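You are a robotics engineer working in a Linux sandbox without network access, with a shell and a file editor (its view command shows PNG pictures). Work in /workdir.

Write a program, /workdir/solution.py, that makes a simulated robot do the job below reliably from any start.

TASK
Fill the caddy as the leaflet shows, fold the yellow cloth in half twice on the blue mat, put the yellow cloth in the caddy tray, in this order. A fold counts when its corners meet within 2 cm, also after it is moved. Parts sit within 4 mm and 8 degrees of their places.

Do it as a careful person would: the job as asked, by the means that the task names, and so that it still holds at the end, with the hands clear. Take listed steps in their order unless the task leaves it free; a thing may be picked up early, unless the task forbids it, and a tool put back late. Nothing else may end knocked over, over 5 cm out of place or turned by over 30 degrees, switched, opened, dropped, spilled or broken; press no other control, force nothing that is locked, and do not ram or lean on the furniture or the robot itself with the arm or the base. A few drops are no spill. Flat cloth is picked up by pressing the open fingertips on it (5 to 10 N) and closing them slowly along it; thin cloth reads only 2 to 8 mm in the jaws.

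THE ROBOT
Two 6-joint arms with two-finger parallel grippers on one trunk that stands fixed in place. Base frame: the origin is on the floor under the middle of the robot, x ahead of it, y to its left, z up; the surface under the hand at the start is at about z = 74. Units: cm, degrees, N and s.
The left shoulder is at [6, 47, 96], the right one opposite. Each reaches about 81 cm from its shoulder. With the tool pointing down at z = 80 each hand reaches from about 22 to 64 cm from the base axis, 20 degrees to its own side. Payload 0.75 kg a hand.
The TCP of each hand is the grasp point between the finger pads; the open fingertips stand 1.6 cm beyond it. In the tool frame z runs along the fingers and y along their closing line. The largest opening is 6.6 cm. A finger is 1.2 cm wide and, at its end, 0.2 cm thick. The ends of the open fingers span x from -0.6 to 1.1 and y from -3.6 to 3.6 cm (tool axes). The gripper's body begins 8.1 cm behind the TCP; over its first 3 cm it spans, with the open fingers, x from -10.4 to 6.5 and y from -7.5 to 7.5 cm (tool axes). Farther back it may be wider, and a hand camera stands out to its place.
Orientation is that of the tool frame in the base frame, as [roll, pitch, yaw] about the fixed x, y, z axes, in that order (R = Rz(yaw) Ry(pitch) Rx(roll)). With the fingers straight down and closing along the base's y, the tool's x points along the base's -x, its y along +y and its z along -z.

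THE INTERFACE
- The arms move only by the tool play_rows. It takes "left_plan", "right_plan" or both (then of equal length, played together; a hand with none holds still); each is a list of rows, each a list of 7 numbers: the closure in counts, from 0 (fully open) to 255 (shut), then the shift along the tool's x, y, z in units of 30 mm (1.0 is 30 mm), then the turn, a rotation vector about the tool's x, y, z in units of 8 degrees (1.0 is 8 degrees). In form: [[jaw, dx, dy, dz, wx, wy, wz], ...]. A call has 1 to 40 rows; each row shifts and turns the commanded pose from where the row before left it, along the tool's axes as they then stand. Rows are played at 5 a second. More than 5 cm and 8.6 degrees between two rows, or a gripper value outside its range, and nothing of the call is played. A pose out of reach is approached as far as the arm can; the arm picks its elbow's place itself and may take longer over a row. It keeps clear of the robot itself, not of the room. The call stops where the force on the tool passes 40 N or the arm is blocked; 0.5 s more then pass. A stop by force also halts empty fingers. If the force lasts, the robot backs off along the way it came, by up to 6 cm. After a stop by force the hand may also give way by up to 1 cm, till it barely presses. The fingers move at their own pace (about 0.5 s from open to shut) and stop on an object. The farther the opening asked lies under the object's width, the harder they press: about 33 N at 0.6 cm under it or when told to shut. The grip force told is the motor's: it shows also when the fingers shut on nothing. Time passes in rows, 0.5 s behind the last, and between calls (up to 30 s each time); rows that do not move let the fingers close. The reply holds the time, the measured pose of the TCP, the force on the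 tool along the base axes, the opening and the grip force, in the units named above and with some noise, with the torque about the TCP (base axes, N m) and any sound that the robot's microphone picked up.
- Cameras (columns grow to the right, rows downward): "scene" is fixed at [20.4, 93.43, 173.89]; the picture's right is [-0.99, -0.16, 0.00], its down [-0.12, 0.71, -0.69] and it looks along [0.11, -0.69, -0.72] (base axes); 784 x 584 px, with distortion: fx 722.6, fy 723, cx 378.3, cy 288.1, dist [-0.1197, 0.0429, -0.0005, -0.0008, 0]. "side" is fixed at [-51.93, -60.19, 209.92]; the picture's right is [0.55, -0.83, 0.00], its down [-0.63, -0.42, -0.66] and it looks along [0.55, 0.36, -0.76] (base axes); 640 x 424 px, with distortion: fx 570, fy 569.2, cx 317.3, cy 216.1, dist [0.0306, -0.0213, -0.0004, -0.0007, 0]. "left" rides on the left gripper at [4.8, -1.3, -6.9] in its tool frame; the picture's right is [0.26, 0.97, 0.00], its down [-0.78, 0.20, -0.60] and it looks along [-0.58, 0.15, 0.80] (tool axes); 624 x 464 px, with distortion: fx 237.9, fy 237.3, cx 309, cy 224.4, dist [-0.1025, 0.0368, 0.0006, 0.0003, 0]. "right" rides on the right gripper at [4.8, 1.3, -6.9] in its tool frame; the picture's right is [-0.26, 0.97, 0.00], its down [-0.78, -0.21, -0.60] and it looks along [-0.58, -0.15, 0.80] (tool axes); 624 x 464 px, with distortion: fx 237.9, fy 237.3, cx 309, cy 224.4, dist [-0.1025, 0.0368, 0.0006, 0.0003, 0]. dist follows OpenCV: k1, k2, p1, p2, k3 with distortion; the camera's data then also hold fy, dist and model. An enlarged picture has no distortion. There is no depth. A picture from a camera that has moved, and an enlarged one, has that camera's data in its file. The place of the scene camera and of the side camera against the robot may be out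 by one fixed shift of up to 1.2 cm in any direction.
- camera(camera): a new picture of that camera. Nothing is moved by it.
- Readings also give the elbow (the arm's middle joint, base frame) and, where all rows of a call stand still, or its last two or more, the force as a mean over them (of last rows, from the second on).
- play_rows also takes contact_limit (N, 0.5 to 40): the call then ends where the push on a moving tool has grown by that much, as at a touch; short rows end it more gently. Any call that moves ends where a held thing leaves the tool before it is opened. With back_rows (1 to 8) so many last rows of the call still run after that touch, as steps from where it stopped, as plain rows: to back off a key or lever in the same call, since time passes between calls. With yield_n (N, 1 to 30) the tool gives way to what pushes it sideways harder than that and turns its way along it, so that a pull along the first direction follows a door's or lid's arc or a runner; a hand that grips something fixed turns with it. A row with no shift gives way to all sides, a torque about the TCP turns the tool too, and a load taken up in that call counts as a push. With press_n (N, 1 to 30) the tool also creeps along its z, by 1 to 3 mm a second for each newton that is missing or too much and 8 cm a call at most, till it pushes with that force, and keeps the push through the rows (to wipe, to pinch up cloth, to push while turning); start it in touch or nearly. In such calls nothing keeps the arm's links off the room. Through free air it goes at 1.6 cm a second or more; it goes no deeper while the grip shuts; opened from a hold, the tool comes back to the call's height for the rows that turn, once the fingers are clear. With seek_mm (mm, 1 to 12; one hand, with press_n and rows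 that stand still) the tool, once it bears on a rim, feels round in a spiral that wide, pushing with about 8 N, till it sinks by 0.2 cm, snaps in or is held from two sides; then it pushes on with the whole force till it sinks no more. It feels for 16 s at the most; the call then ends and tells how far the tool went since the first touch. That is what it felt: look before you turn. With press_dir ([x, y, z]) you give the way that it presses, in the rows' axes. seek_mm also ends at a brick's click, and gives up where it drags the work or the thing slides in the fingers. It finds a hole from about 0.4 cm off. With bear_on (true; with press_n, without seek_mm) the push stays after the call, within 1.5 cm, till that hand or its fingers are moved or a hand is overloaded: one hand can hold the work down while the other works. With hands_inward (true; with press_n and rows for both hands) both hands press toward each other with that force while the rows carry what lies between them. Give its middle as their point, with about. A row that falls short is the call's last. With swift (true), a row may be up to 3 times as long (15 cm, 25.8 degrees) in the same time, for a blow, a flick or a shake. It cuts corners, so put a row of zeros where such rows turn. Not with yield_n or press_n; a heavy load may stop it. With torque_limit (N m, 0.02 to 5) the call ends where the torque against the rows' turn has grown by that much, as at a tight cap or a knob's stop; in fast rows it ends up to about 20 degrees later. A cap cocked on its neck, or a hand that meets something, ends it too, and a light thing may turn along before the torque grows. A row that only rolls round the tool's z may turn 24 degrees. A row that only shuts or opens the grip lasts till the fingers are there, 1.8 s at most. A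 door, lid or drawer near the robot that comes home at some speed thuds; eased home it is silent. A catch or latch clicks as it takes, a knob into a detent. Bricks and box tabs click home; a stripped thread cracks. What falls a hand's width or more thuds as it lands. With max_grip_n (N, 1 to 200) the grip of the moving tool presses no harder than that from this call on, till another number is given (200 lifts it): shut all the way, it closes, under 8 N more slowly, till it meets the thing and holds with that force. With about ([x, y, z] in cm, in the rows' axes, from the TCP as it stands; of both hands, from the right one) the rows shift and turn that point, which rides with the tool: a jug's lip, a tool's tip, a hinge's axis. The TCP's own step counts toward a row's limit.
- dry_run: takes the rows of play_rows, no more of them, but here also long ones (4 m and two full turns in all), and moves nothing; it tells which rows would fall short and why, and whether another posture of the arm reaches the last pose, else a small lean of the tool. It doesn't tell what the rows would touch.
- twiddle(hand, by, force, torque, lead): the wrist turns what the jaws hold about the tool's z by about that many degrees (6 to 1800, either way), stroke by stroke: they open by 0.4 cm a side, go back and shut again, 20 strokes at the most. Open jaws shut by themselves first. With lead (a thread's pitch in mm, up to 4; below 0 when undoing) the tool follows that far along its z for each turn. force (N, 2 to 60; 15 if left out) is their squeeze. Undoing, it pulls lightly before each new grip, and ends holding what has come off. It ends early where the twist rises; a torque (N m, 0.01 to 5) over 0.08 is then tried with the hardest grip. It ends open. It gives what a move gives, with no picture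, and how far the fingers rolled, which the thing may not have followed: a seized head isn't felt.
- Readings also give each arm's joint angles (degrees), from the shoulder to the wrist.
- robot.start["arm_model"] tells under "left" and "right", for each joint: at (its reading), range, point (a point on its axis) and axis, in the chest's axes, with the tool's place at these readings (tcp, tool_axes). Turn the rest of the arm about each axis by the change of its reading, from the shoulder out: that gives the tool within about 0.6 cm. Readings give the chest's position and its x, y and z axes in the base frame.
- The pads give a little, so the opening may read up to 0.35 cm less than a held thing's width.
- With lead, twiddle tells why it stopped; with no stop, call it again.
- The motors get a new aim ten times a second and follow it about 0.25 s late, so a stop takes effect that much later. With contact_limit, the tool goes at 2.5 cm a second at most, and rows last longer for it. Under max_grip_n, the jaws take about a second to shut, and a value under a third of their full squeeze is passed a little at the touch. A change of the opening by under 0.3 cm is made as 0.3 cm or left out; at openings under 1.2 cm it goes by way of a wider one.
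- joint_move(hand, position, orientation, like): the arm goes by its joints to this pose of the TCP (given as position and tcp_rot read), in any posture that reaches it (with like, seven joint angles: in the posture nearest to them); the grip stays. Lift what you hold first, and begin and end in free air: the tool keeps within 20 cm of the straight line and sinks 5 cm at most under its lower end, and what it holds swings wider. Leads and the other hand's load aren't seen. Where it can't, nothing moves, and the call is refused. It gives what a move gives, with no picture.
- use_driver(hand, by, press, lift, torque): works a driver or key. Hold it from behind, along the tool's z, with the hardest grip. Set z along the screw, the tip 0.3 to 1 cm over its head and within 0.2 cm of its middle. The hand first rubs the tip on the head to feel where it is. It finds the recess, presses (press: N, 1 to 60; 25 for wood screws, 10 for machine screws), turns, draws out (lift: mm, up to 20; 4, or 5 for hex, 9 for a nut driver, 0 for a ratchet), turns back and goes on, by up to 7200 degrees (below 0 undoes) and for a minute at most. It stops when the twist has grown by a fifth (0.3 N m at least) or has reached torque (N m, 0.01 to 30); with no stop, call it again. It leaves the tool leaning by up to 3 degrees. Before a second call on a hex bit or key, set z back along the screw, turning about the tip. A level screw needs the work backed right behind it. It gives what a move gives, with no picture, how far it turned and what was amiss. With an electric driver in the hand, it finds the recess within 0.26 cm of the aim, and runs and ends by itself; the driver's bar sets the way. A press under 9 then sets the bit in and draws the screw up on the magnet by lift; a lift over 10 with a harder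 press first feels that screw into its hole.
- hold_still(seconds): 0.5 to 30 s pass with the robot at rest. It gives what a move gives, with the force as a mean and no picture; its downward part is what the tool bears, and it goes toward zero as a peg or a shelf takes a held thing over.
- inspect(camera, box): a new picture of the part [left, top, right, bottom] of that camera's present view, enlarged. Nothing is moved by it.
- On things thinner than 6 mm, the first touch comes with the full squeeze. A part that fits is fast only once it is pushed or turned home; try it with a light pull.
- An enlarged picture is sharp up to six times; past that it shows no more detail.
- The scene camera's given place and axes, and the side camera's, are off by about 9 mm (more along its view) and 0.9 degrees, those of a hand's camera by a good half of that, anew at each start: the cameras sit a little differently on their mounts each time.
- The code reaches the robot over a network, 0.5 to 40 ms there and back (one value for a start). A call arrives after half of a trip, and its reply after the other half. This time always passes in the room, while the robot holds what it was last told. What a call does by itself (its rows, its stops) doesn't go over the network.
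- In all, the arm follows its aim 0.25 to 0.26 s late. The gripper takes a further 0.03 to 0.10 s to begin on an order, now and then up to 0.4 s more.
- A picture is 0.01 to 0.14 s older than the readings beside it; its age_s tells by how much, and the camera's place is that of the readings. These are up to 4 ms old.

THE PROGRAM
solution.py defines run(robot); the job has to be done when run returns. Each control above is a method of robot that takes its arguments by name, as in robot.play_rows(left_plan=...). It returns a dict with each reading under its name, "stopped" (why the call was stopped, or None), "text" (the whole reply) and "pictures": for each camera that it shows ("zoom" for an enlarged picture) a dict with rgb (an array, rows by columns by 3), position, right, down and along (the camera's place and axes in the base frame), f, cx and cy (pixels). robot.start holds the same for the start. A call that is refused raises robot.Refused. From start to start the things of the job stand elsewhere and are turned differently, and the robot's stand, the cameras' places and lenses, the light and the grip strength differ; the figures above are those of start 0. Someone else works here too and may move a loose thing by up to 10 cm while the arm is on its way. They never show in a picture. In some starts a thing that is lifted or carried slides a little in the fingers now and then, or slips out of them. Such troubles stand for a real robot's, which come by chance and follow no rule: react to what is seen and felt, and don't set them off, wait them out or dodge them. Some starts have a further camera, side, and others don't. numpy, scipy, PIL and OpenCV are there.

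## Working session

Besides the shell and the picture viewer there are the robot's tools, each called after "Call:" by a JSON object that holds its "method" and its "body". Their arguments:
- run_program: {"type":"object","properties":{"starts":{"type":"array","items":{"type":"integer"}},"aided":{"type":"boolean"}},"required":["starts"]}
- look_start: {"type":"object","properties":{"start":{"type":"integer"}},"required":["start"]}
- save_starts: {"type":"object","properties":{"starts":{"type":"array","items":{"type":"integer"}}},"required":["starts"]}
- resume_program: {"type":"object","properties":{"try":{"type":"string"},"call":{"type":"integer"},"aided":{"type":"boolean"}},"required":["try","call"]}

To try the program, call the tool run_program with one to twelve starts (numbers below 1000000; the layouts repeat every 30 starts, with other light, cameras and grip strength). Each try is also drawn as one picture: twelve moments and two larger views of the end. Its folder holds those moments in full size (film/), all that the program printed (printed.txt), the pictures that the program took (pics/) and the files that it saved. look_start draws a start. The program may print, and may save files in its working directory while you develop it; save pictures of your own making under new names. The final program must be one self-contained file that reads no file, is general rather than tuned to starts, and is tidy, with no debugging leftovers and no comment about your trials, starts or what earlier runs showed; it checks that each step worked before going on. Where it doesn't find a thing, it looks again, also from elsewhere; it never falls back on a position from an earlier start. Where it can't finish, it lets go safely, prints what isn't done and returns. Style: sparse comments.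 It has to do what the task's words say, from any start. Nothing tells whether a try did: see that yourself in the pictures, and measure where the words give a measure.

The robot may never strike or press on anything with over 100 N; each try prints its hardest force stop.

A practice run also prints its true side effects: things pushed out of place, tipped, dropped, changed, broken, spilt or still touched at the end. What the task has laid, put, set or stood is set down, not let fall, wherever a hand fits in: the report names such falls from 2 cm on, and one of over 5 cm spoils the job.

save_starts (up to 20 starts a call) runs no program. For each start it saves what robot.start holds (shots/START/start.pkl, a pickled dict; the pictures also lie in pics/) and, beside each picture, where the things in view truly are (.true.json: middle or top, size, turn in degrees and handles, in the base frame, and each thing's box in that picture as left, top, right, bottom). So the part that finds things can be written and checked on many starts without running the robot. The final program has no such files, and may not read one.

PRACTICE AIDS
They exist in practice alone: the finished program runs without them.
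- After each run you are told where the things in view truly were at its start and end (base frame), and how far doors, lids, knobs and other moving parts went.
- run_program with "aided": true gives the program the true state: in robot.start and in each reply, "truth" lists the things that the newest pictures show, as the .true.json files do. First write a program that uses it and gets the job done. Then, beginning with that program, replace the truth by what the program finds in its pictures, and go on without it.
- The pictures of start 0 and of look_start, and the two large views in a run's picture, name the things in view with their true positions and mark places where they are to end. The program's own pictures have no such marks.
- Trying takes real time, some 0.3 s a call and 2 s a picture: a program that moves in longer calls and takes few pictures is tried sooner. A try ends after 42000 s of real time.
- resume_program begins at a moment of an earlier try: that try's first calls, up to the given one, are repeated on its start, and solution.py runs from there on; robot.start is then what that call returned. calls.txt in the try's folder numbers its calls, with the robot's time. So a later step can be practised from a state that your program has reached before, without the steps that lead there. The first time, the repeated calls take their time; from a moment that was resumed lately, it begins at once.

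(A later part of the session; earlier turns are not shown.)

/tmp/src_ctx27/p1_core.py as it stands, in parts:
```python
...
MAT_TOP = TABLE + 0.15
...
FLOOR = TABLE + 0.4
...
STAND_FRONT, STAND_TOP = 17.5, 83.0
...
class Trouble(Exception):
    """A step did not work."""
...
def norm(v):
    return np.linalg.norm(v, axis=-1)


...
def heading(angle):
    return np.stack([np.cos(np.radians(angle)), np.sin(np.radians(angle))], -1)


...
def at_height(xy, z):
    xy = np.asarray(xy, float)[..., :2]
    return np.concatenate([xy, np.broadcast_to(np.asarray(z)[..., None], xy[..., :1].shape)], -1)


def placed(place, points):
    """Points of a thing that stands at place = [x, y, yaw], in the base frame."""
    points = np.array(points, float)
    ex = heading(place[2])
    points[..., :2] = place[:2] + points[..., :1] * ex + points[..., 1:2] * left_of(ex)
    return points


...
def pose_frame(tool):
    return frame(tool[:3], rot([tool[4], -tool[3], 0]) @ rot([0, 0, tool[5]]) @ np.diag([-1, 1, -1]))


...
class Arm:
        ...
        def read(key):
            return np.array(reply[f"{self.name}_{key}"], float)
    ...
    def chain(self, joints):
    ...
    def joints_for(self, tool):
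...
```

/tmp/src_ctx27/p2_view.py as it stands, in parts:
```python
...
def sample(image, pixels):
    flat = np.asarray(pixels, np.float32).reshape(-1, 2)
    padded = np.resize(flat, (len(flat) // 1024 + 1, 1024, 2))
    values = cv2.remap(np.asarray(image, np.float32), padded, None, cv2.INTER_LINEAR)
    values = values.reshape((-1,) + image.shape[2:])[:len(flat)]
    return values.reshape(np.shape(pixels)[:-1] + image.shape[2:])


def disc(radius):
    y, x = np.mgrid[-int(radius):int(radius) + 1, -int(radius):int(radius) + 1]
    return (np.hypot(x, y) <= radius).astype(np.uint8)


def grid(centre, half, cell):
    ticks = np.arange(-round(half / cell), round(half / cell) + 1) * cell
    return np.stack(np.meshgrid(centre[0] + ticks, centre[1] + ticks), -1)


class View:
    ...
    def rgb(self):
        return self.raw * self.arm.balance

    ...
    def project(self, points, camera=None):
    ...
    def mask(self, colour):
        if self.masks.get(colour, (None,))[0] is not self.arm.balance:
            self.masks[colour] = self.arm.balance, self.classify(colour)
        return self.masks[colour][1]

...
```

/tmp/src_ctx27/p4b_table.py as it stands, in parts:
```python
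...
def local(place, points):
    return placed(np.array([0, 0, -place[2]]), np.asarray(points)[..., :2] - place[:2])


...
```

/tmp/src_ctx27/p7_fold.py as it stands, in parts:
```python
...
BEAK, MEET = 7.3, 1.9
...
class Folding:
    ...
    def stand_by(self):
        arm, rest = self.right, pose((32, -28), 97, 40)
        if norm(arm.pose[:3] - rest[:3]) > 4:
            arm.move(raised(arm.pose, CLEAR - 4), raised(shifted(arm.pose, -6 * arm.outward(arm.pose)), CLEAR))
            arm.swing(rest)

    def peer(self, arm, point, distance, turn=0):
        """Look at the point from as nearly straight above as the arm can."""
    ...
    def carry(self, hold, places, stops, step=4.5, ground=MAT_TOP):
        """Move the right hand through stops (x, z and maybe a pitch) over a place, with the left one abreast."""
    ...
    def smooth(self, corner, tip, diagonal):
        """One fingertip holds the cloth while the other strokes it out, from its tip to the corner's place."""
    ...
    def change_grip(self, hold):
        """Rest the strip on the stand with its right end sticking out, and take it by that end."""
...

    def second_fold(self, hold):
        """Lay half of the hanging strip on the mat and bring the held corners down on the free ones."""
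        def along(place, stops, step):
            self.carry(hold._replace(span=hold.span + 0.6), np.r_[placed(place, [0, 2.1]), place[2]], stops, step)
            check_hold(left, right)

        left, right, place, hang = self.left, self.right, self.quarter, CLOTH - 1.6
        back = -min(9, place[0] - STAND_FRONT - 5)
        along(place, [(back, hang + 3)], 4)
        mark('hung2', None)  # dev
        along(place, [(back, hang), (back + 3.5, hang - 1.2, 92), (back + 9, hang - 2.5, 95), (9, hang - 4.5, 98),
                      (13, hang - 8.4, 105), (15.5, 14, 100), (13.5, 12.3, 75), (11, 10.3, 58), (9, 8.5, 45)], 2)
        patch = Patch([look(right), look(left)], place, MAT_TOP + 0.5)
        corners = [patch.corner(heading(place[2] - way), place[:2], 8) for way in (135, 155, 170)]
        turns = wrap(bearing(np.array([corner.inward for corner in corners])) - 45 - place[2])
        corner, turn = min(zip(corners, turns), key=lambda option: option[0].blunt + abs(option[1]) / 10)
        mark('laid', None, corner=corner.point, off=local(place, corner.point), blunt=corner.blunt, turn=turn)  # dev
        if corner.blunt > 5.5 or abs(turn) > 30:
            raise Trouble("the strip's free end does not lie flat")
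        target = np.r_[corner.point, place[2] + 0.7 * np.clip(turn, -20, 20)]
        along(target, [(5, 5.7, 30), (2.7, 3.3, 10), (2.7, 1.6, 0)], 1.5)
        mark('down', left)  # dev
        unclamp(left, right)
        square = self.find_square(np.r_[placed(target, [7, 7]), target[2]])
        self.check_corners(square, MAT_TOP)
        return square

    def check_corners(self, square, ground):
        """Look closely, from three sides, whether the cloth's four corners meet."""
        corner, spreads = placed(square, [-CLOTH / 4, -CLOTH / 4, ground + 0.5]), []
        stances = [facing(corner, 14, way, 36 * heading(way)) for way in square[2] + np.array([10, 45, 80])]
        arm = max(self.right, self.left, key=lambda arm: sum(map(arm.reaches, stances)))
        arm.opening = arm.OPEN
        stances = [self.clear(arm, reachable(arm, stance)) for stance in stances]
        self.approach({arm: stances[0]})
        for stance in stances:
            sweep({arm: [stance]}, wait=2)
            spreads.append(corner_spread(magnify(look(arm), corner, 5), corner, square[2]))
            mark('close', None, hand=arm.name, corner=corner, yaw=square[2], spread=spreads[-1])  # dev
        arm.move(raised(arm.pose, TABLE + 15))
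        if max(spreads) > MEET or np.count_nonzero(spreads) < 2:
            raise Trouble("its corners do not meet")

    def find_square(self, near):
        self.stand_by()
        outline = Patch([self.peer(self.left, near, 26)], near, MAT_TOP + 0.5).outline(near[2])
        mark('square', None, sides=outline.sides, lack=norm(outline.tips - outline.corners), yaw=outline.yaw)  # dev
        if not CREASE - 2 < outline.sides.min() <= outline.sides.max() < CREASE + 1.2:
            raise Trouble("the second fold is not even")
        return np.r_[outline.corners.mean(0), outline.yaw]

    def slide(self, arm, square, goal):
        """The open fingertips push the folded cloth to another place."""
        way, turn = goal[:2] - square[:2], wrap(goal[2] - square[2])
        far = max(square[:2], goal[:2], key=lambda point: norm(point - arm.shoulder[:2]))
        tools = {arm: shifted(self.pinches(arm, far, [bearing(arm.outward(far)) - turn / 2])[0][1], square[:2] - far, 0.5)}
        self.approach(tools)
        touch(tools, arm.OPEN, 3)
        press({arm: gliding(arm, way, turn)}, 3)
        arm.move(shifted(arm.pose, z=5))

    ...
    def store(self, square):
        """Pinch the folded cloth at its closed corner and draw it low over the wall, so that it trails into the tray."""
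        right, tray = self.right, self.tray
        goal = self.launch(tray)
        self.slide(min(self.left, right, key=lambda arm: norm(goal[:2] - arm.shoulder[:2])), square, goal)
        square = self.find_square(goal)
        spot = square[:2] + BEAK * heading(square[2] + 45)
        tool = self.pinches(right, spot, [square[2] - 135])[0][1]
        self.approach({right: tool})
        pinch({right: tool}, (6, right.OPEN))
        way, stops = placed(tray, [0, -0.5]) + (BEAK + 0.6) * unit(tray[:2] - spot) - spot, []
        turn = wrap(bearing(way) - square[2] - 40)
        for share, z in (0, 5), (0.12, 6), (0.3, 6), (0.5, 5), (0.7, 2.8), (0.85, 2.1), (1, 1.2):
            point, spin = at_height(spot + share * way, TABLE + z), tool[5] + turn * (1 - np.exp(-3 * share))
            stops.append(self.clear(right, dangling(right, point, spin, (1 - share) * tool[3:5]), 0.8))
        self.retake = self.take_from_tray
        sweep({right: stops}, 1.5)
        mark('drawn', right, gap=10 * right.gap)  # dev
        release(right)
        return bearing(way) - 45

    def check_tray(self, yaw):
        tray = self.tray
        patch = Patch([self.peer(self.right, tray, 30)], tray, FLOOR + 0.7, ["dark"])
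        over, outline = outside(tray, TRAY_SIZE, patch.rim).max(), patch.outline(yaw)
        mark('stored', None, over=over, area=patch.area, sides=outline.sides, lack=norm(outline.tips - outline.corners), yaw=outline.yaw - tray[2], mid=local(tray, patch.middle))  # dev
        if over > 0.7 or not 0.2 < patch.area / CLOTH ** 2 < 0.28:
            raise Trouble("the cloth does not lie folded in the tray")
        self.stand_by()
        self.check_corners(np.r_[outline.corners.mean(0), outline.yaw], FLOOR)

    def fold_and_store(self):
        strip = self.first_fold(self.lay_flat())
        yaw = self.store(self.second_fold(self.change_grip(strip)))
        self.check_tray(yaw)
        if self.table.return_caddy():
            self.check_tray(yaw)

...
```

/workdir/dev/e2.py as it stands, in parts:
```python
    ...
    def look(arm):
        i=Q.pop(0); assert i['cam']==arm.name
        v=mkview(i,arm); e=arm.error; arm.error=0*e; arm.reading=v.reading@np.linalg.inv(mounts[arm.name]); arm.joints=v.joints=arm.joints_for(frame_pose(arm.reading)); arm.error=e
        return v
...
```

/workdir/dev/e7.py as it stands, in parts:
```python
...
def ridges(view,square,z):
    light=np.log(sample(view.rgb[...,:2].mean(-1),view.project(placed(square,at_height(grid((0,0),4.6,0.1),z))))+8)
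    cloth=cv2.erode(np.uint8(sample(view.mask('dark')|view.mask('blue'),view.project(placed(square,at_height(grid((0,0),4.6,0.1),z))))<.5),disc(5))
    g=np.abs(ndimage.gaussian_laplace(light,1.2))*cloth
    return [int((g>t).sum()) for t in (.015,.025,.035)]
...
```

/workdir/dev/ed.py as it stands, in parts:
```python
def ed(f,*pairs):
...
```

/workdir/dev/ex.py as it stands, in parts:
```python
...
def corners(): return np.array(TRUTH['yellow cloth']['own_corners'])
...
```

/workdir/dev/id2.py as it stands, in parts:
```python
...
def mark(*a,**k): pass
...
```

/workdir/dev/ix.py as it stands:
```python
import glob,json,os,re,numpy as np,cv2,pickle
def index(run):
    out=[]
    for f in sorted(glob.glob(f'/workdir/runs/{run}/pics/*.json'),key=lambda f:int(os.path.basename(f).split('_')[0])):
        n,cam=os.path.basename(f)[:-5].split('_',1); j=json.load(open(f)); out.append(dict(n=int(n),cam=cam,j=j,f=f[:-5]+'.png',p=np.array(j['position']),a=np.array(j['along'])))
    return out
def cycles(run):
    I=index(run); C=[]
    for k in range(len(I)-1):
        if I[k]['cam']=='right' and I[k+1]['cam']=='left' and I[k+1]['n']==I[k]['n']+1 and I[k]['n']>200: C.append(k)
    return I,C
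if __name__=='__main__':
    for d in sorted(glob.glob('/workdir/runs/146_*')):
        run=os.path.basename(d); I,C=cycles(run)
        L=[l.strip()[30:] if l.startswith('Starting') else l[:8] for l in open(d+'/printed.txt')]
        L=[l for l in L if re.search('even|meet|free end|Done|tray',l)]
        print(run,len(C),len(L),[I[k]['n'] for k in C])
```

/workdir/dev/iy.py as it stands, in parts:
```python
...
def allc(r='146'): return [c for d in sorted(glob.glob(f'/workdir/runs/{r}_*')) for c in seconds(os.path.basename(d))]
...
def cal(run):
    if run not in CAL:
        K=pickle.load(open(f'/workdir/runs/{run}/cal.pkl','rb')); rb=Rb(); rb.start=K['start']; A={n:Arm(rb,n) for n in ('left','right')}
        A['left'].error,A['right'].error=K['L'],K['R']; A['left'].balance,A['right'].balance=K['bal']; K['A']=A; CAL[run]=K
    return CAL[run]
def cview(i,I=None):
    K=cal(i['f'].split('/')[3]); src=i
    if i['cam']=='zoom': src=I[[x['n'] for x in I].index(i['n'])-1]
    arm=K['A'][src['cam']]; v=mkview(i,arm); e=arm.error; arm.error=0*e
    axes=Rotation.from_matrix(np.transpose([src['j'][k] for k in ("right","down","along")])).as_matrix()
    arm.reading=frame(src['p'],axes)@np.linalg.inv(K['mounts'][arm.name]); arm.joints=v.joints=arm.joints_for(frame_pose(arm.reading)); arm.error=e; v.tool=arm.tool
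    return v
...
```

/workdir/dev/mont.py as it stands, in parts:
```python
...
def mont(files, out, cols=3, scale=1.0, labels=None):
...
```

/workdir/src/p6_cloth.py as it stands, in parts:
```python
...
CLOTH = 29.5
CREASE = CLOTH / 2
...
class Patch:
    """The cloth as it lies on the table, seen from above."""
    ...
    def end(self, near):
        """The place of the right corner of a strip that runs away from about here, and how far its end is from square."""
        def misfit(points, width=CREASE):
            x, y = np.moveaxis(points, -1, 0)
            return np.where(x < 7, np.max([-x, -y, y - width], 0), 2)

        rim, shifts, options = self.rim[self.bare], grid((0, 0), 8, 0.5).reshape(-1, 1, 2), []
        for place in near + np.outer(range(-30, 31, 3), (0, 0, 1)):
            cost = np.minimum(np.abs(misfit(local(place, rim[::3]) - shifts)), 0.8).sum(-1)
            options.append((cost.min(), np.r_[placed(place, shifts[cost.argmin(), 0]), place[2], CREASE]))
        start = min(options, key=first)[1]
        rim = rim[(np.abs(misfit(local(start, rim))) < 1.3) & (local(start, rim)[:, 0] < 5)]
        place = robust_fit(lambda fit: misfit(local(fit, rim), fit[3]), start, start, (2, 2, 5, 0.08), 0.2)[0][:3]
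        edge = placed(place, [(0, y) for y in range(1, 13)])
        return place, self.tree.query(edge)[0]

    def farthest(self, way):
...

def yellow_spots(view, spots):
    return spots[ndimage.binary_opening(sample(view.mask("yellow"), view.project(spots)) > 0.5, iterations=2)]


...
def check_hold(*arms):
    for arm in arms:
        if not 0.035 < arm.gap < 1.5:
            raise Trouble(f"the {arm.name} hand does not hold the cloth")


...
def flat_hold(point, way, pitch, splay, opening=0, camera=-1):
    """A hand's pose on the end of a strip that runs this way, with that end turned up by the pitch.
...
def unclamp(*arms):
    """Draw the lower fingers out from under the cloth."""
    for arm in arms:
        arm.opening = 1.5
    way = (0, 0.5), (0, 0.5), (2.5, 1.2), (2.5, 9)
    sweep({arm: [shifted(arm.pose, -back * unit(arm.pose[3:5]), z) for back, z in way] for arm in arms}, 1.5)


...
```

```bash
cd /workdir; cat dev/iy.py; for i in 3 4 5 6 7 8; do echo "--- e$i"; cat dev/e$i.py; done; cat dev/fake.py | head -70
```

```text
exec(open('/workdir/dev/off.py').read())
from ix import index
import re
class FA:
    error=None; joints=None; balance=np.ones(3,np.float32)
    def camera(self,j,r,e): return r
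def mkview(i,arm=None):
    im=cv2.imread(i['f']); v=View(arm or FA(),dict(i['j'],rgb=im[...,::-1].copy())); v.im=im; return v
def seconds(run):
    I=index(run); out=[]
    for k in range(len(I)-1):
        if I[k]['cam']=='right' and I[k+1]['cam']=='left' and I[k+1]['n']==I[k]['n']+1 and I[k]['n']>200 and I[k]['p'][2]<96 and I[k]['p'][0]>20:
            c=dict(run=run,k=k,I=I,laid=I[k:k+2],square=None,close=[],close2=[],tray=None,name=run[-3:]+'.'+str(len(out)))
            j=k-1
            while not (I[j]['cam']=='left' and I[j]['p'][2]>113.2 and I[j]['p'][0]>22 or I[j]['cam']=='left' and I[j-1]['cam']=='left' and I[j+1]['cam']=='right' and I[j]['p'][2]>100): j-=1
            c['flat']=I[j]; c['strip']=I[j+1:k]
            n=I[k+2:k+20]
            if n and n[0]['cam']=='left' and n[0]['p'][2]<104 and n[0]['n']-I[k]['n']<12:
                c['square']=n[0]
                if len(n)>2 and n[2]['cam']=='zoom':
                    c['close']=[n[2],n[4],n[6]]
                    if len(n)>7 and n[7]['cam']=='left' and n[7]['p'][2]<104:
                        c['square2']=n[7]
                        if n[8]['cam']=='right':
                            c['tray']=n[8]
                            if n[10]['cam']=='zoom': c['close2']=[n[10],n[12],n[14]]
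            out.append(c)
    return out
def rect(i,centre,half,cell,z=74.6,yaw=0):
    v=mkview(i); g=grid((0,0),half,cell); sp=placed(np.array([*centre[:2],yaw]),np.stack([-g[...,1],-g[...,0]],-1))
    return np.uint8(sample(v.im,v.project(at_height(sp,z))))
def ymid(i,z=74.6):
    v=mkview(i); b,g,r=np.moveaxis(v.im.astype(float)+5,-1,0); m=largest(cv2.erode(np.uint8((b/g<0.6)&(r/g<1.35)&(r/g>0.95)&(g>110)),disc(2)))
    px=np.argwhere(m)[::7,::-1]; return v.on_level(px,z).mean(0) if len(px) else np.array([40,10.])
def allc(r='146'): return [c for d in sorted(glob.glob(f'/workdir/runs/{r}_*')) for c in seconds(os.path.basename(d))]
CAL={}
def cal(run):
    if run not in CAL:
        K=pickle.load(open(f'/workdir/runs/{run}/cal.pkl','rb')); rb=Rb(); rb.start=K['start']; A={n:Arm(rb,n) for n in ('left','right')}
        A['left'].error,A['right'].error=K['L'],K['R']; A['left'].balance,A['right'].balance=K['bal']; K['A']=A; CAL[run]=K
    return CAL[run]
def cview(i,I=None):
    K=cal(i['f'].split('/')[3]); src=i
    if i['cam']=='zoom': src=I[[x['n'] for x in I].index(i['n'])-1]
    arm=K['A'][src['cam']]; v=mkview(i,arm); e=arm.error; arm.error=0*e
    axes=Rotation.from_matrix(np.transpose([src['j'][k] for k in ("right","down","along")])).as_matrix()
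    arm.reading=frame(src['p'],axes)@np.linalg.inv(K['mounts'][arm.name]); arm.joints=v.joints=arm.joints_for(frame_pose(arm.reading)); arm.error=e; v.tool=arm.tool
    return v
def crect(v,centre,half,cell,z=74.6,yaw=0):
    g=grid((0,0),half,cell); sp=placed(np.array([*centre[:2],yaw]),np.stack([-g[...,1],-g[...,0]],-1))
    return np.uint8(sample(v.im,v.project(at_height(sp,z))))
--- e3
exec(open('/workdir/dev/iy.py').read())
np.set_printoptions(precision=1)
ims=[];labs=[]
for d in sorted(glob.glob('/workdir/runs/146_*')):
    run=os.path.basename(d); K=cal(run); s=run[-3:]
    for n,cam,y in (('right',-1,-8),('left',1,12)):
        arm=K['A'][n]; o=[]
        for pitch,sl in [(198,s_) for s_ in (-45,-20,0,15,30,45)]+[(180,20),(180,50)]:
            point=[STAND_FRONT+.6,y,STAND_TOP-(2 if pitch>190 else -1)]; tool=flat_hold(point,0,pitch,-sl*arm.side,6.6,cam)
            off=(arm.chain(arm.joints_for(tool))@np.linalg.inv(pose_frame(tool))@[*point,1])[:3]-point
            o.append(('%4.1f'%off[0] if pitch>190 else '(%4.1f %4.1f)'%(off[0],off[2]))+(' ' if arm.reaches(tool,60) else '*'))
        print(s if n=='right' else '|',n[0],''.join(o),end=' ' if n=='right' else '')
    I=index(run); sv=[k for k,i in enumerate(I) if i['cam']!='zoom' and abs(i['p'][0]-22)<4 and 109<i['p'][2]<114 and abs(i['a'][1])>0.45 and i['n']>150][2:]
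    st={'right':[0,0,0,0],'left':[0,0,0,0]}; k=0
    while k<len(sv):
        j=k
        while j+1<len(sv) and sv[j+1]==sv[j]+2 and I[sv[j+1]]['cam']==I[sv[k]]['cam']: j+=1
        cam=I[sv[k]]['cam']; last=sv[j]
        ok=last+2<len(I) and I[last+1]['p'][2]<92 and I[last+1]['cam']==cam and (I[last+2]['cam']!=cam) and (last+2 in sv if cam=='right' else True)
        st[cam][min(j-k,2) if ok else 3]+=1
        if not ok and cam=='right' and last+2<len(I):
            v=cview(I[sv[k]]); a=crect(v,(STAND_FRONT,-6),11,0.1,STAND_TOP)[60:140]
            f=cview(I[sv[k]+1]); g=grid((0,0),7.7,0.07); sp=np.stack([0*g[...,0]+STAND_FRONT+1.5,f.tool[1,3]+1+g[...,0],STAND_TOP-2-g[...,1]],-1)
            ims.append(np.vstack([a,np.uint8(sample(f.im,f.project(sp)))[60:160]])); labs.append(f"{s}/{I[sv[k]]['n']} x{j-k+1}")
        k=j+1
    print(st['right'],st['left'])
mont(ims,'/workdir/view/a.png',6,1,labs)
--- e4
exec(open('/workdir/dev/iy.py').read())
np.set_printoptions(precision=1)
mark=lambda *a,**k: None; park=lambda a: None
F=Folding.__new__(Folding); F.left=None
for d in sorted(glob.glob('/workdir/runs/146_*')):
    run=os.path.basename(d); K=cal(run); s=run[-3:]
    I=index(run); sv=[k for k,i in enumerate(I) if i['cam']!='zoom' and abs(i['p'][0]-22)<4 and 109<i['p'][2]<114 and abs(i['a'][1])>0.45 and i['n']>150]
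    print(s,end=' '); K['brinks']={}
    for k,(n,cam,y) in zip(sv[:2],(('right',-1,-8),('left',1,12))):
        arm=K['A'][n]; F.survey_stand=lambda a: cview(I[k]); b=F.find_brink(arm); K['brinks'][n]=b
        point=[STAND_FRONT+.6,y,STAND_TOP-2]; tool=flat_hold(point,0,198,0,6.6,cam)
        off=(arm.chain(arm.joints_for(tool))@np.linalg.inv(pose_frame(tool))@[*point,1])[0]-point[0]
        outs=[]
        for j in sv[2:]:
            if I[j]['cam']==n and I[j-1]['cam']!=n and len(outs)<14:
                F.survey_stand=lambda a: cview(I[j])
                try: sp=F.find_overhang(arm)
                except Trouble: continue
                yy=np.percentile(sp[:,1],50+49.7*arm.side); outs.append(sp[np.abs(sp[:,1]-yy+2.4*arm.side)<.6,0].max(initial=0)-STAND_FRONT-b)
        print('|',n[0],'brink %.2f clear %.2f out'%(b,0.65-off-b),np.percentile(outs,(20,50,80)),end=' ')
    print(); pickle.dump({k:v for k,v in K.items() if k!='A'},open(d+'/cal.pkl','wb'))
ims=[];labs=[];R={}
for c in allc():
    if not c['square']: continue
    v=cview(c['square']); near=ymid(c['square']); K=cal(c['run'])
    r,l=cview(c['laid'][0]),cview(c['laid'][1]); yaw=bearing((l.tool@[0,0,TIP,1]-r.tool@[0,0,TIP,1]))-90
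    o=Patch([v],near,MAT_TOP+.5).outline(yaw); sq=np.r_[o.corners.mean(0),o.yaw]; R[c['name']]=dict(sq=sq,yaw=yaw,sides=o.sides)
    if not c['close']: print(c['name'],o.sides,end='; '); continue
    corner=placed(sq,[-CLOTH/4,-CLOTH/4,MAT_TOP+.5]); V=[cview(z,c['I']) for z in c['close']]
    sp=[corner_spread(z,corner,sq[2]) for z in V]
    ims.append(crect(V[1],placed(np.r_[corner[:2],sq[2]],[1.3,1.3]),3.3,0.04,corner[2],sq[2])); labs.append(c['name']+' %.1f %.1f %.1f'%tuple(sp))
pickle.dump(R,open('/tmp/R146.pkl','wb'))
mont(ims,'/workdir/view/a.png',8,1,labs)
--- e5
exec(open('/workdir/dev/iy.py').read())
np.set_printoptions(precision=1)
mark=lambda *a,**k: None; park=lambda a: None
F=Folding.__new__(Folding); F.left=None; rows=[]
for d in sorted(glob.glob('/workdir/runs/146_*'))[int(sys.argv[1])::2]:
    run=os.path.basename(d); K=cal(run); s=run[-3:]
    I=index(run); sv=[k for k,i in enumerate(I) if i['cam']!='zoom' and abs(i['p'][0]-22)<4 and 109<i['p'][2]<114 and abs(i['a'][1])>0.45 and i['n']>150]
    for j in sv[2:]:
        n=I[j]['cam']; arm=K['A'][n]; b=K['brinks'][n]
        if j-2 in sv and I[j-2]['cam']==n or j+1>=len(I) or I[j+1]['p'][2]>92 or I[j+1]['cam']!=n: continue
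        F.survey_stand=lambda a: cview(I[j])
        try: sp=F.find_overhang(arm)
        except Trouble: continue
        y=np.percentile(sp[:,1],50+49.7*arm.side); out=min(sp[np.abs(sp[:,1]-y)<4,0].max()-STAND_FRONT,3.5)
        prof=[sp[np.abs(sp[:,1]-y+t*arm.side)<.6,0].max(initial=0)-STAND_FRONT-b for t in (2.4,5,7.5,10,13,16,19,22)]
        front=np.insert(grid((y-3*arm.side,STAND_TOP-4),4.5,0.15),0,STAND_FRONT+out,-1)
        droop=STAND_TOP-yellow_spots(cview(I[j+1]),front)[:,2].min(initial=STAND_TOP)
        rows.append((int(s),arm.side,np.ptp(sp[:,1])<18,out-b,droop,y,*prof))
np.save(f'/tmp/e5_{sys.argv[1]}.npy',np.array(rows,float))
--- e6
exec(open('/workdir/dev/iy.py').read())
C={c['name']:c for c in allc()}
N='219.1 219.3 219.4 226.1 239.0 222.2 200.1 200.3 212.9 222.5 200.4 210.2'.split()
ims=[]
def enh(im):
    g=im[...,1].astype(np.float32); return np.uint8(np.clip(im+3*(cv2.GaussianBlur(g,(0,0),1)-cv2.GaussianBlur(g,(0,0),14)).clip(-18,18)[...,None],0,255))
for n in N:
    c=C[n]; R=[i for i in c['strip'] if i['cam']=='right' and i['p'][2]>105][0]; Fr=[i for i in c['strip'] if i['cam']=='right' and i['p'][2]<100][0]; Fl=[i for i in c['strip'] if i['cam']=='left' and i['p'][2]<100][0]
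    a=enh(crect(cview(R),(STAND_FRONT-2,-1),7.7,0.07,STAND_TOP)[20:180]); o=[a]
    for f,x,y in ((Fr,1.5,-2.5),(Fl,1.0,-3)):
        f=cview(f); g=grid((0,0),5.5,0.05); sp=np.stack([0*g[...,0]+STAND_FRONT+x,y+g[...,0],STAND_TOP-.5-g[...,1]],-1)
        o.append(np.uint8(np.clip(sample(f.im,f.project(sp))*1.3,0,255))[50:170])
    ims.append(np.vstack(o))
mont(ims,'/workdir/view/a.png',6,1,N)
G=[]
for f in sorted(glob.glob('/workdir/runs/138*/log.pkl')+glob.glob('/workdir/runs/140*/log.pkl')):
    M=pickle.load(open(f,'rb')).get('marks',[]); strip=False; o=[[],[]]
    for m in M:
        if m['tag'] in('strip','landed'): strip=m['tag']=='strip'
        if m['tag']=='shut' and m['hand']=='right': o[strip].append(round(float(m['gap']),1))
    if o[1]: print(f[23:26],sorted(set(o[0])),o[1],end=' | ')
--- e7
exec(open('/workdir/dev/iy.py').read())
mark=lambda *a,**k: None
C={c['name']:c for c in allc()}; F=Folding.__new__(Folding); R146=pickle.load(open('/tmp/R146.pkl','rb')); H=[];E=[]
def ridges(view,square,z):
    light=np.log(sample(view.rgb[...,:2].mean(-1),view.project(placed(square,at_height(grid((0,0),4.6,0.1),z))))+8)
    cloth=cv2.erode(np.uint8(sample(view.mask('dark')|view.mask('blue'),view.project(placed(square,at_height(grid((0,0),4.6,0.1),z))))<.5),disc(5))
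    g=np.abs(ndimage.gaussian_laplace(light,1.2))*cloth
    return [int((g>t).sum()) for t in (.015,.025,.035)]
for n,c in C.items():
    R=[i for i in c['strip'] if i['cam']=='right' and i['p'][2]>105][-1]; Fl=[i for i in c['strip'] if i['cam']=='left' and i['p'][2]<100][0]
    F.survey_stand=lambda a: cview(R); y=np.percentile(F.find_overhang(None)[:,1],.3)+2.4
    sp=np.insert(grid((y-.3,STAND_TOP-1.5),0.7,0.1),0,STAND_FRONT+cal(c['run'])['brinks']['left']+.8,-1)
    H.append((round(len(yellow_spots(cview(Fl),sp))/225,2),n))
    if c['square']: E.append((ridges(cview(c['square']),R146[n]['sq'],MAT_TOP+.5),n))
print([h for h in sorted(H) if h[0]>0]); print(' '.join(f'{n}:{e}' for e,n in sorted(E,key=lambda e:e[0][1]) if e[0]>15))
N='203.1 205.3 205.4 212.4 212.5 200.0 215.0 210.1 208.1 212.1 203.0 205.0'.split(); ims=[]
for n in N:
    r,l=map(cview,C[n]['laid']); t=(r.tool@[0,0,TIP,1])[:3]; yaw=bearing((l.tool@[0,0,TIP,1])[:3]-t)-90; m=placed(np.r_[t[:2],yaw],[-5,4.5])
    ims.append(np.hstack([crect(v,m,11,.1,yaw=yaw)[50:] for v in (l,r)]))
mont(ims,'/workdir/view/a.png',3,1,N)
--- e8
exec(open('/workdir/dev/iy.py').read())
np.set_printoptions(precision=1)
if sys.argv[1]=='0':
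  O=[];Nw=[]
  for f in sorted(glob.glob('/workdir/runs/138*/log.pkl')+glob.glob('/workdir/runs/140*/log.pkl')):
    D=load(f.split('/')[-2]); M=D.get('marks',[])
    for k,m in enumerate(M):
        if m['tag']!='laid': continue
        i=m['view']; r,l=D['view'](i-1),D['view'](i); t=(r.tool@[0,0,TIP,1])[:3]; yaw=bearing((l.tool@[0,0,TIP,1])[:3]-t)-90
        near=np.r_[placed(np.r_[t[:2],yaw],[-9,-2.1]),yaw]; p,off=Patch([r,l],near,MAT_TOP+.5).end(near); free=m['c'][np.argsort(m['c'][:,2])[:2]]
        O.append(local(np.r_[m['corner'],p[2]],free).mean(0)); Nw.append(local(p,free).mean(0))
        print(f[23:26],'old',O[-1],'%.0f'%m['turn'],'new',local(p,free).ravel(),'%.0f'%(p[2]-yaw),'off %.1f %.1f'%(off[0],off[2:].max()))
  for a in O,Nw: print(np.median(a,0),np.percentile(np.abs(a-np.median(a,0)),(68,90),axis=0).ravel())
else:
  ims=[];labs=[]
  for c in allc():
    r,l=map(cview,c['laid']); t=(r.tool@[0,0,TIP,1])[:3]; yaw=bearing((l.tool@[0,0,TIP,1])[:3]-t)-90
    near=np.r_[placed(np.r_[t[:2],yaw],[-9,-2.1]),yaw]; p,off=Patch([r,l],near,MAT_TOP+.5).end(near)
    a,b=[crect(v,placed(p,[0,7.4]),11,.15,MAT_TOP+.5,yaw=p[2])[25:95] for v in (l,r)]; im=np.where(b.max(-1,keepdims=True)>0,a//2+b//2,a)
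    cv2.polylines(im,[np.array([(24,0),(24,48),(122,48),(122,0)])],False,(0,0,255),1); ims.append(im); labs.append(c['name']+' %.1f %.1f'%(off[0],off[2:].max()))
  mont(ims,'/workdir/view/a.png',9,1,labs)
# kinematic dry run of the folding on all layouts
exec(open('/workdir/dev/rc.py').read().split("if __name__")[0])
TRUTH={}
V=len(sys.argv)==2
S=dict(poly=None,tag='',log={},F=None,place=[])
def put(a,t): a.joints=a.joints_for(t); a.reading=a.chain(a.joints)
def worst(k,v):
    d=S['log'].setdefault(S['tag'],{}); d[k]=min(d.get(k,99),v)
def follow(paths,wait=0,**o):
    F=S['F']; ends=[norm(np.subtract(*[backed(paths[a][-1] if k and a in paths else a.pose,-TIP)[:3] for a in (F.left,F.right)])) for k in (0,1)]
    for i in range(len(next(iter(paths.values())))):
        for a,p in paths.items():
            t=p[i]; j=a.joints_for(t); n=a.name[0].upper()
            worst(n+'far',60.7-a.stretch(t)); worst(n+'near',a.stretch(t)-20); worst(n+'lim',min(173-abs(j[3]),173-abs(j[5]),124-j[4])); worst(n+'up',69-j[1]); V and j[1]>70 and print(S['tag'],n,t.round(),j[1].round()); worst(n+'jump',60-np.abs(j-a.joints).max())
            worst(n+'room',F.table.room(a,t,hand_points(a.opening))+1.05); put(a,t)
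        if F.left.opening==0==F.right.opening: worst('span',max(ends)+.5-norm(fingertips(F.left)-fingertips(F.right)))
        if norm(F.left.pose[:3]-F.right.pose[:3])<35 and (i%2==0): worst('hands',KDTree(hand_cloud(F.left,F.left.pose)).query(hand_cloud(F.right,F.right.pose)[120:])[0].min()-1)
def play(a,rows,**o): a.gap=.25 if a.opening==0 else a.opening; return {'stopped':None}
Arm.play=play
def press(plans,force):
    for a in plans: play(a,[])
class FV:
    def project(s,p): return (p[...,:2]+[0,60])*5
    def mask(s,n):
        m=cv2.fillPoly(np.zeros((700,500),np.uint8),[np.int32(s.project(S['poly']))],1)>0
        return m if n=='yellow' else ~m
def look(a): return FV()
def magnify(v,*a): return v
def corner_spread(*a): return 1
def mark(tag,arm=None,**k):
    if tag not in('pressed','pinched'): S['tag']=tag
    if tag=='hung2': rect(S['F'].quarter,14.75,14.75)
    if tag=='drawn': rect(np.r_[placed(S['F'].tray,[-7.3,-7.3]),S['F'].tray[2]],14.6,14.6)
    if tag=='lay1': S['ys']=-6,8.7
def rect(p,x,y): S['poly']=placed(p,[(0,0),(x,0),(x,y),(0,y)])
rb=reachable
def reachable(a,t):
    u=rb(a,t); worst(a.name[0].upper()+'dev',62-norm(u[3:5]-t[3:5])); worst(a.name[0].upper()+'short',.5-norm(backed(u,-TIP)[:2]-backed(t,-TIP)[:2])); return u
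cl=Folding.clear
def clear(s,a,t,*k):
    u=cl(s,a,t,*k); worst(a.name[0].upper()+'high',2.1-u[2]+t[2]); return u
Folding.clear=clear
sl=Folding.slide
def slide(s,a,q,g):
    S['tag']='slide'; sl(s,a,q,g); rect(np.r_[placed(g,[-7.37,-7.37]),g[2]],14.75,14.75); S['place'].append('>%d,%d,%d(%d,%d)'%(*g,*local(s.table.caddy,g)))
Folding.slide=slide
def shift_caddy(s,w): s.move_caddy(s.caddy+[*w,0]); S['place'].append('shift%.1f'%norm(w))
Table.shift_caddy=shift_caddy; Table.return_caddy=lambda s:0
def desc(F,p,s): return '%d,%d,%d/%.0f'%(*p,outside(F.table.mat,MAT_SIZE,placed(p,CORNERS*s/CLOTH)).max())
def yellow_spots(v,s): return at_height(np.array([(19.5,y) for y in np.linspace(*S['ys'],99)]),81)
def stretch(s,span,most): s.over_stand(Hold(span),[(9,31)]); return 26.7 if most<36 else 38
Folding.stretch=stretch
Folding.find_brink=lambda s,a:0
mh=Folding.measure_hang; Folding.measure_hang=lambda s,h: 0*mh(s,h)+26
exec([l for l in open('/workdir/dev/cy.py') if l.startswith('CHOICES')][0]); P.update({k:v[0] for k,v in CHOICES.items()}); import os; exec('P.update(%s)'%os.environ.get('PV','')); P.update(even=9,blunt=99,square=99)
if __name__=='__main__':
  for n in map(int,sys.argv[1:]) if len(sys.argv)>1 else range(30):
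    S.update(log={},place=[],tag='flip',err=np.zeros(3)); F,L,R=layout(n); S['F']=F; why=''
    try:
        rect(F.bench,CLOTH,CLOTH); S['place']+=[desc(F,F.bench,CLOTH),desc(F,F.quarter,CREASE)]; S['ys']=-12.7,16.7
        p=F.find_cloth(F.at(11,14)[:2]); S['log']={}; F.take_hem(p.outline(F.yaw)); F.unfold=lambda *a:()
        F.fold_and_store()
    except Trouble as e: why='!%s %s'%(S['tag'],e)
    print(n,*S['place'],*['%s:%s%.1f'%(t,k,v) for t,d in S['log'].items() for k,v in d.items() if v<0],why,flush=True)
```

```bash
cd /workdir; cat > /tmp/edit1.py <<'EOF'
exec(open('/workdir/dev/ed.py').read())
ed('src/p7_fold.py',
('    def second_fold(self, hold):','    def check_corners(self'),
'''    def second_fold(self, hold):
        """Lay half of the hanging strip on the mat and bring the held corners down on the free ones."""
        def along(place, stops, step):
            self.carry(hold._replace(span=hold.span + 0.6), np.r_[placed(place, [0, 1.8]), place[2]], stops, step)
            check_hold(left, right)

        left, right, place, hang = self.left, self.right, self.quarter, CLOTH - 1.6
        back = -min(9, place[0] - STAND_FRONT - 5)
        for count in range(3):
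            along(place, [(12, 14, 75), (9, hang - 3)] * (count > 0) + [(back, hang + 3)], 4)
            mark('hung2', None)  # dev
            along(place, [(back, hang), (back + 3.5, hang - 1.2, 92), (back + 9, hang - 2.5, 95), (9, hang - 4.5, 98),
                          (13, hang - 8.4, 105), (15.5, 14, 100), (13.5, 12.3, 75), (11, 10.3, 58), (9, 8.5, 45)], 2)
            target, lack = Patch([look(right), look(left)], place, MAT_TOP + 0.5).end(place)
            mark('laid', None, corner=target[:2], off=local(place, target[:2]), blunt=lack, turn=target[2] - place[2])  # dev
            if lack < 0.45:
                along(target, [(4.7, 5.7, 30), (2.1, 3.3, 10), (2.1, 1.6, 0)], 1.5)
                mark('down', left)  # dev
                unclamp(left, right)
                return np.r_[placed(target, [7, 7]), target[2]]
        raise Trouble("the strip's free end does not lie flat")

    def neaten(self, square):
        """Stroke out the folded cloth's open corner until its layers meet there."""
        for strokes_left in 2, 1, 0:
            square, flat = self.find_square(square)
            if flat and self.corners_meet(square, MAT_TOP):
                return square
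            if strokes_left:
                corner = placed(square, [-CLOTH / 4, -CLOTH / 4])
                self.smooth(corner, corner, heading(square[2] - 135))
        raise Trouble("its corners do not meet")

''',
'def check_corners(self, square, ground):','def corners_meet(self, square, ground):',
'''        if max(spreads) > MEET or np.count_nonzero(spreads) < 2:
            raise Trouble("its corners do not meet")
''','''        return max(spreads) < MEET and np.count_nonzero(spreads) > 1
''',
('    def find_square(self, near):','    def slide(self'),
'''    def find_square(self, near):
        """The folded cloth's place, and whether its top layer lies flat."""
        self.stand_by()
        view = self.peer(self.left, near, 26)
        outline = Patch([view], near, MAT_TOP + 0.5).outline(near[2])
        square = np.r_[outline.corners.mean(0), outline.yaw]
        mark('square', None, sides=outline.sides, lack=norm(outline.tips - outline.corners), yaw=outline.yaw, ridges=ridged_share(view, square))  # dev
        if not CREASE - 2 < outline.sides.min() <= outline.sides.max() < CREASE + 1.6:
            raise Trouble("the second fold is not even")
        return square, ridged_share(view, square) < 0.03

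''',
'        square = self.find_square(goal)\n','        square, _ = self.find_square(goal)\n',
'''        self.check_corners(np.r_[outline.corners.mean(0), outline.yaw], FLOOR)
''','''        if not self.corners_meet(np.r_[outline.corners.mean(0), outline.yaw], FLOOR):
            raise Trouble("its corners have come apart")
''',
'''        yaw = self.store(self.second_fold(self.change_grip(strip)))
''','''        square = self.second_fold(self.change_grip(strip))
        yaw = self.store(self.neaten(square))
''')
ed('src/p6_cloth.py',
'''        """The place of the right corner of a strip that runs away from about here, and how far its end is from square."""''',
'''        """The place of the right corner of a strip that runs away from about here, and how much its end lacks."""''',
'        return place, self.tree.query(edge)[0]\n','        return place, self.tree.query(edge)[0].max()\n',
'def yellow_spots(view, spots):','''def ridged_share(view, square):
    """How much of the folded cloth's top shows edges or ridges."""
    pixels = view.project(placed(square, at_height(grid((0, 0), 4.6, 0.1), MAT_TOP + 0.5)))
    light = np.log(sample(view.rgb[..., :2].mean(-1), pixels) + 8)
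    cloth = cv2.erode(np.uint8(sample(view.mask("dark") | view.mask("blue"), pixels) < 0.5), disc(5))
    return np.mean(np.abs(ndimage.gaussian_laplace(light, 1.2)) * cloth > 0.015)


def yellow_spots(view, spots):''')
EOF
python3 /tmp/edit1.py; cat > dev/e9.py <<'EOF'
exec(open('/workdir/dev/iy.py').read())
C={c['name']:c for c in allc()}
N=[n for n in C if n[:3] in('219','226','239')]+'222.2 200.1 200.3 212.9 222.5'.split(); ims=[]
for n in N:
    c=C[n]; Fr=[i for i in c['strip'] if i['cam']=='right' and i['p'][2]<100][0]; Fl=[i for i in c['strip'] if i['cam']=='left' and i['p'][2]<100][0]; o=[]
    for f,x,y in ((Fr,1.5,0),(Fl,1.0,0)):
        f=cview(f); g=grid((0,0),9,0.06); sp=np.stack([0*g[...,0]+STAND_FRONT+x,y+g[...,0],STAND_TOP-.5-g[...,1]],-1)
        o.append(np.uint8(np.clip(sample(f.im,f.project(sp))*1.3,0,255))[105:205])
    ims.append(np.vstack(o))
mont(ims,'/workdir/view/a.png',4,1,N)
for d in sorted(glob.glob('/workdir/runs/146_*')):
    K=cal(os.path.basename(d)); print(d[-3:],end=' ')
    for n,cam,y in (('right',-1,-8),('left',1,12)):
        arm=K['A'][n]; b=K['brinks'][n]; o=[]
        for z,pitch,sp in((-2,198,-15*arm.side),(.55,180,-20*arm.side),(.55,180,-50*arm.side)):
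            point=[STAND_FRONT+b,y,STAND_TOP+z]; tool=flat_hold(point,0,pitch,sp,6.6,cam if abs(sp)<40 else -1)
            o+=list(((arm.chain(arm.joints_for(tool))@np.linalg.inv(pose_frame(tool))@[*point,1])[:3]-[STAND_FRONT,0,STAND_TOP+z])[::2])
        print('|',n[0],'b %4.1f'%b,*['%4.1f'%x for x in o],end=' ')
    print()
EOF
python3 dev/e9.py
```

```text
200 | r b -0.4 -0.3 -0.2 -0.3 -0.1 -0.2 -0.1 | l b -0.6  0.0  0.2 -0.0  0.3  0.3  0.2 
203 | r b -0.4 -0.2 -0.4 -0.0 -0.3  0.3 -0.3 | l b -0.6  0.0  0.7 -0.2  0.6 -0.1  0.5 
205 | r b -0.1  0.5  1.0  0.3  1.0  0.8  0.9 | l b -0.1 -0.2  0.1 -0.3  0.0 -0.5  0.1 
208 | r b  0.1  0.8  1.0  0.5  0.9  1.0  0.8 | l b  0.0 -0.5 -0.2 -0.5 -0.2 -0.8 -0.2 
210 | r b  0.1  0.0  0.4 -0.1  0.3 -0.2  0.3 | l b  0.0  0.1  0.1  0.0  0.1  0.3  0.1 
212 | r b  0.8  0.3  0.8 -0.0  0.5 -0.3  0.6 | l b  0.8 -0.5 -0.4 -0.5 -0.5 -1.1 -0.4 
215 | r b -0.1 -0.4 -0.5 -0.4 -0.5 -0.5 -0.4 | l b -0.2 -0.7 -0.5 -0.7 -0.6 -1.1 -0.6 
217 | r b  0.4  0.2  0.8  0.1  0.7  0.2  0.7 | l b  0.4 -0.1  0.7 -0.4  0.5 -1.0  0.6 
219 | r b -0.1 -1.3 -1.0 -1.1 -1.0 -1.9 -0.8 | l b  0.0  0.2  0.9 -0.0  0.8 -0.1  0.8 
222 | r b  0.4  0.1 -0.1  0.1 -0.0  0.3 -0.0 | l b  0.2 -0.3  0.7 -0.5  0.4 -1.0  0.5 
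226 | r b -0.4 -1.0 -1.3 -0.7 -1.1 -1.0 -1.0 | l b -0.6  0.1  0.5 -0.0  0.4  0.2  0.4 
239 | r b -0.5 -1.2 -1.3 -0.9 -1.2 -1.3 -1.1 | l b -0.6 -1.2 -0.6 -1.1 -0.7 -1.8 -0.6 
```

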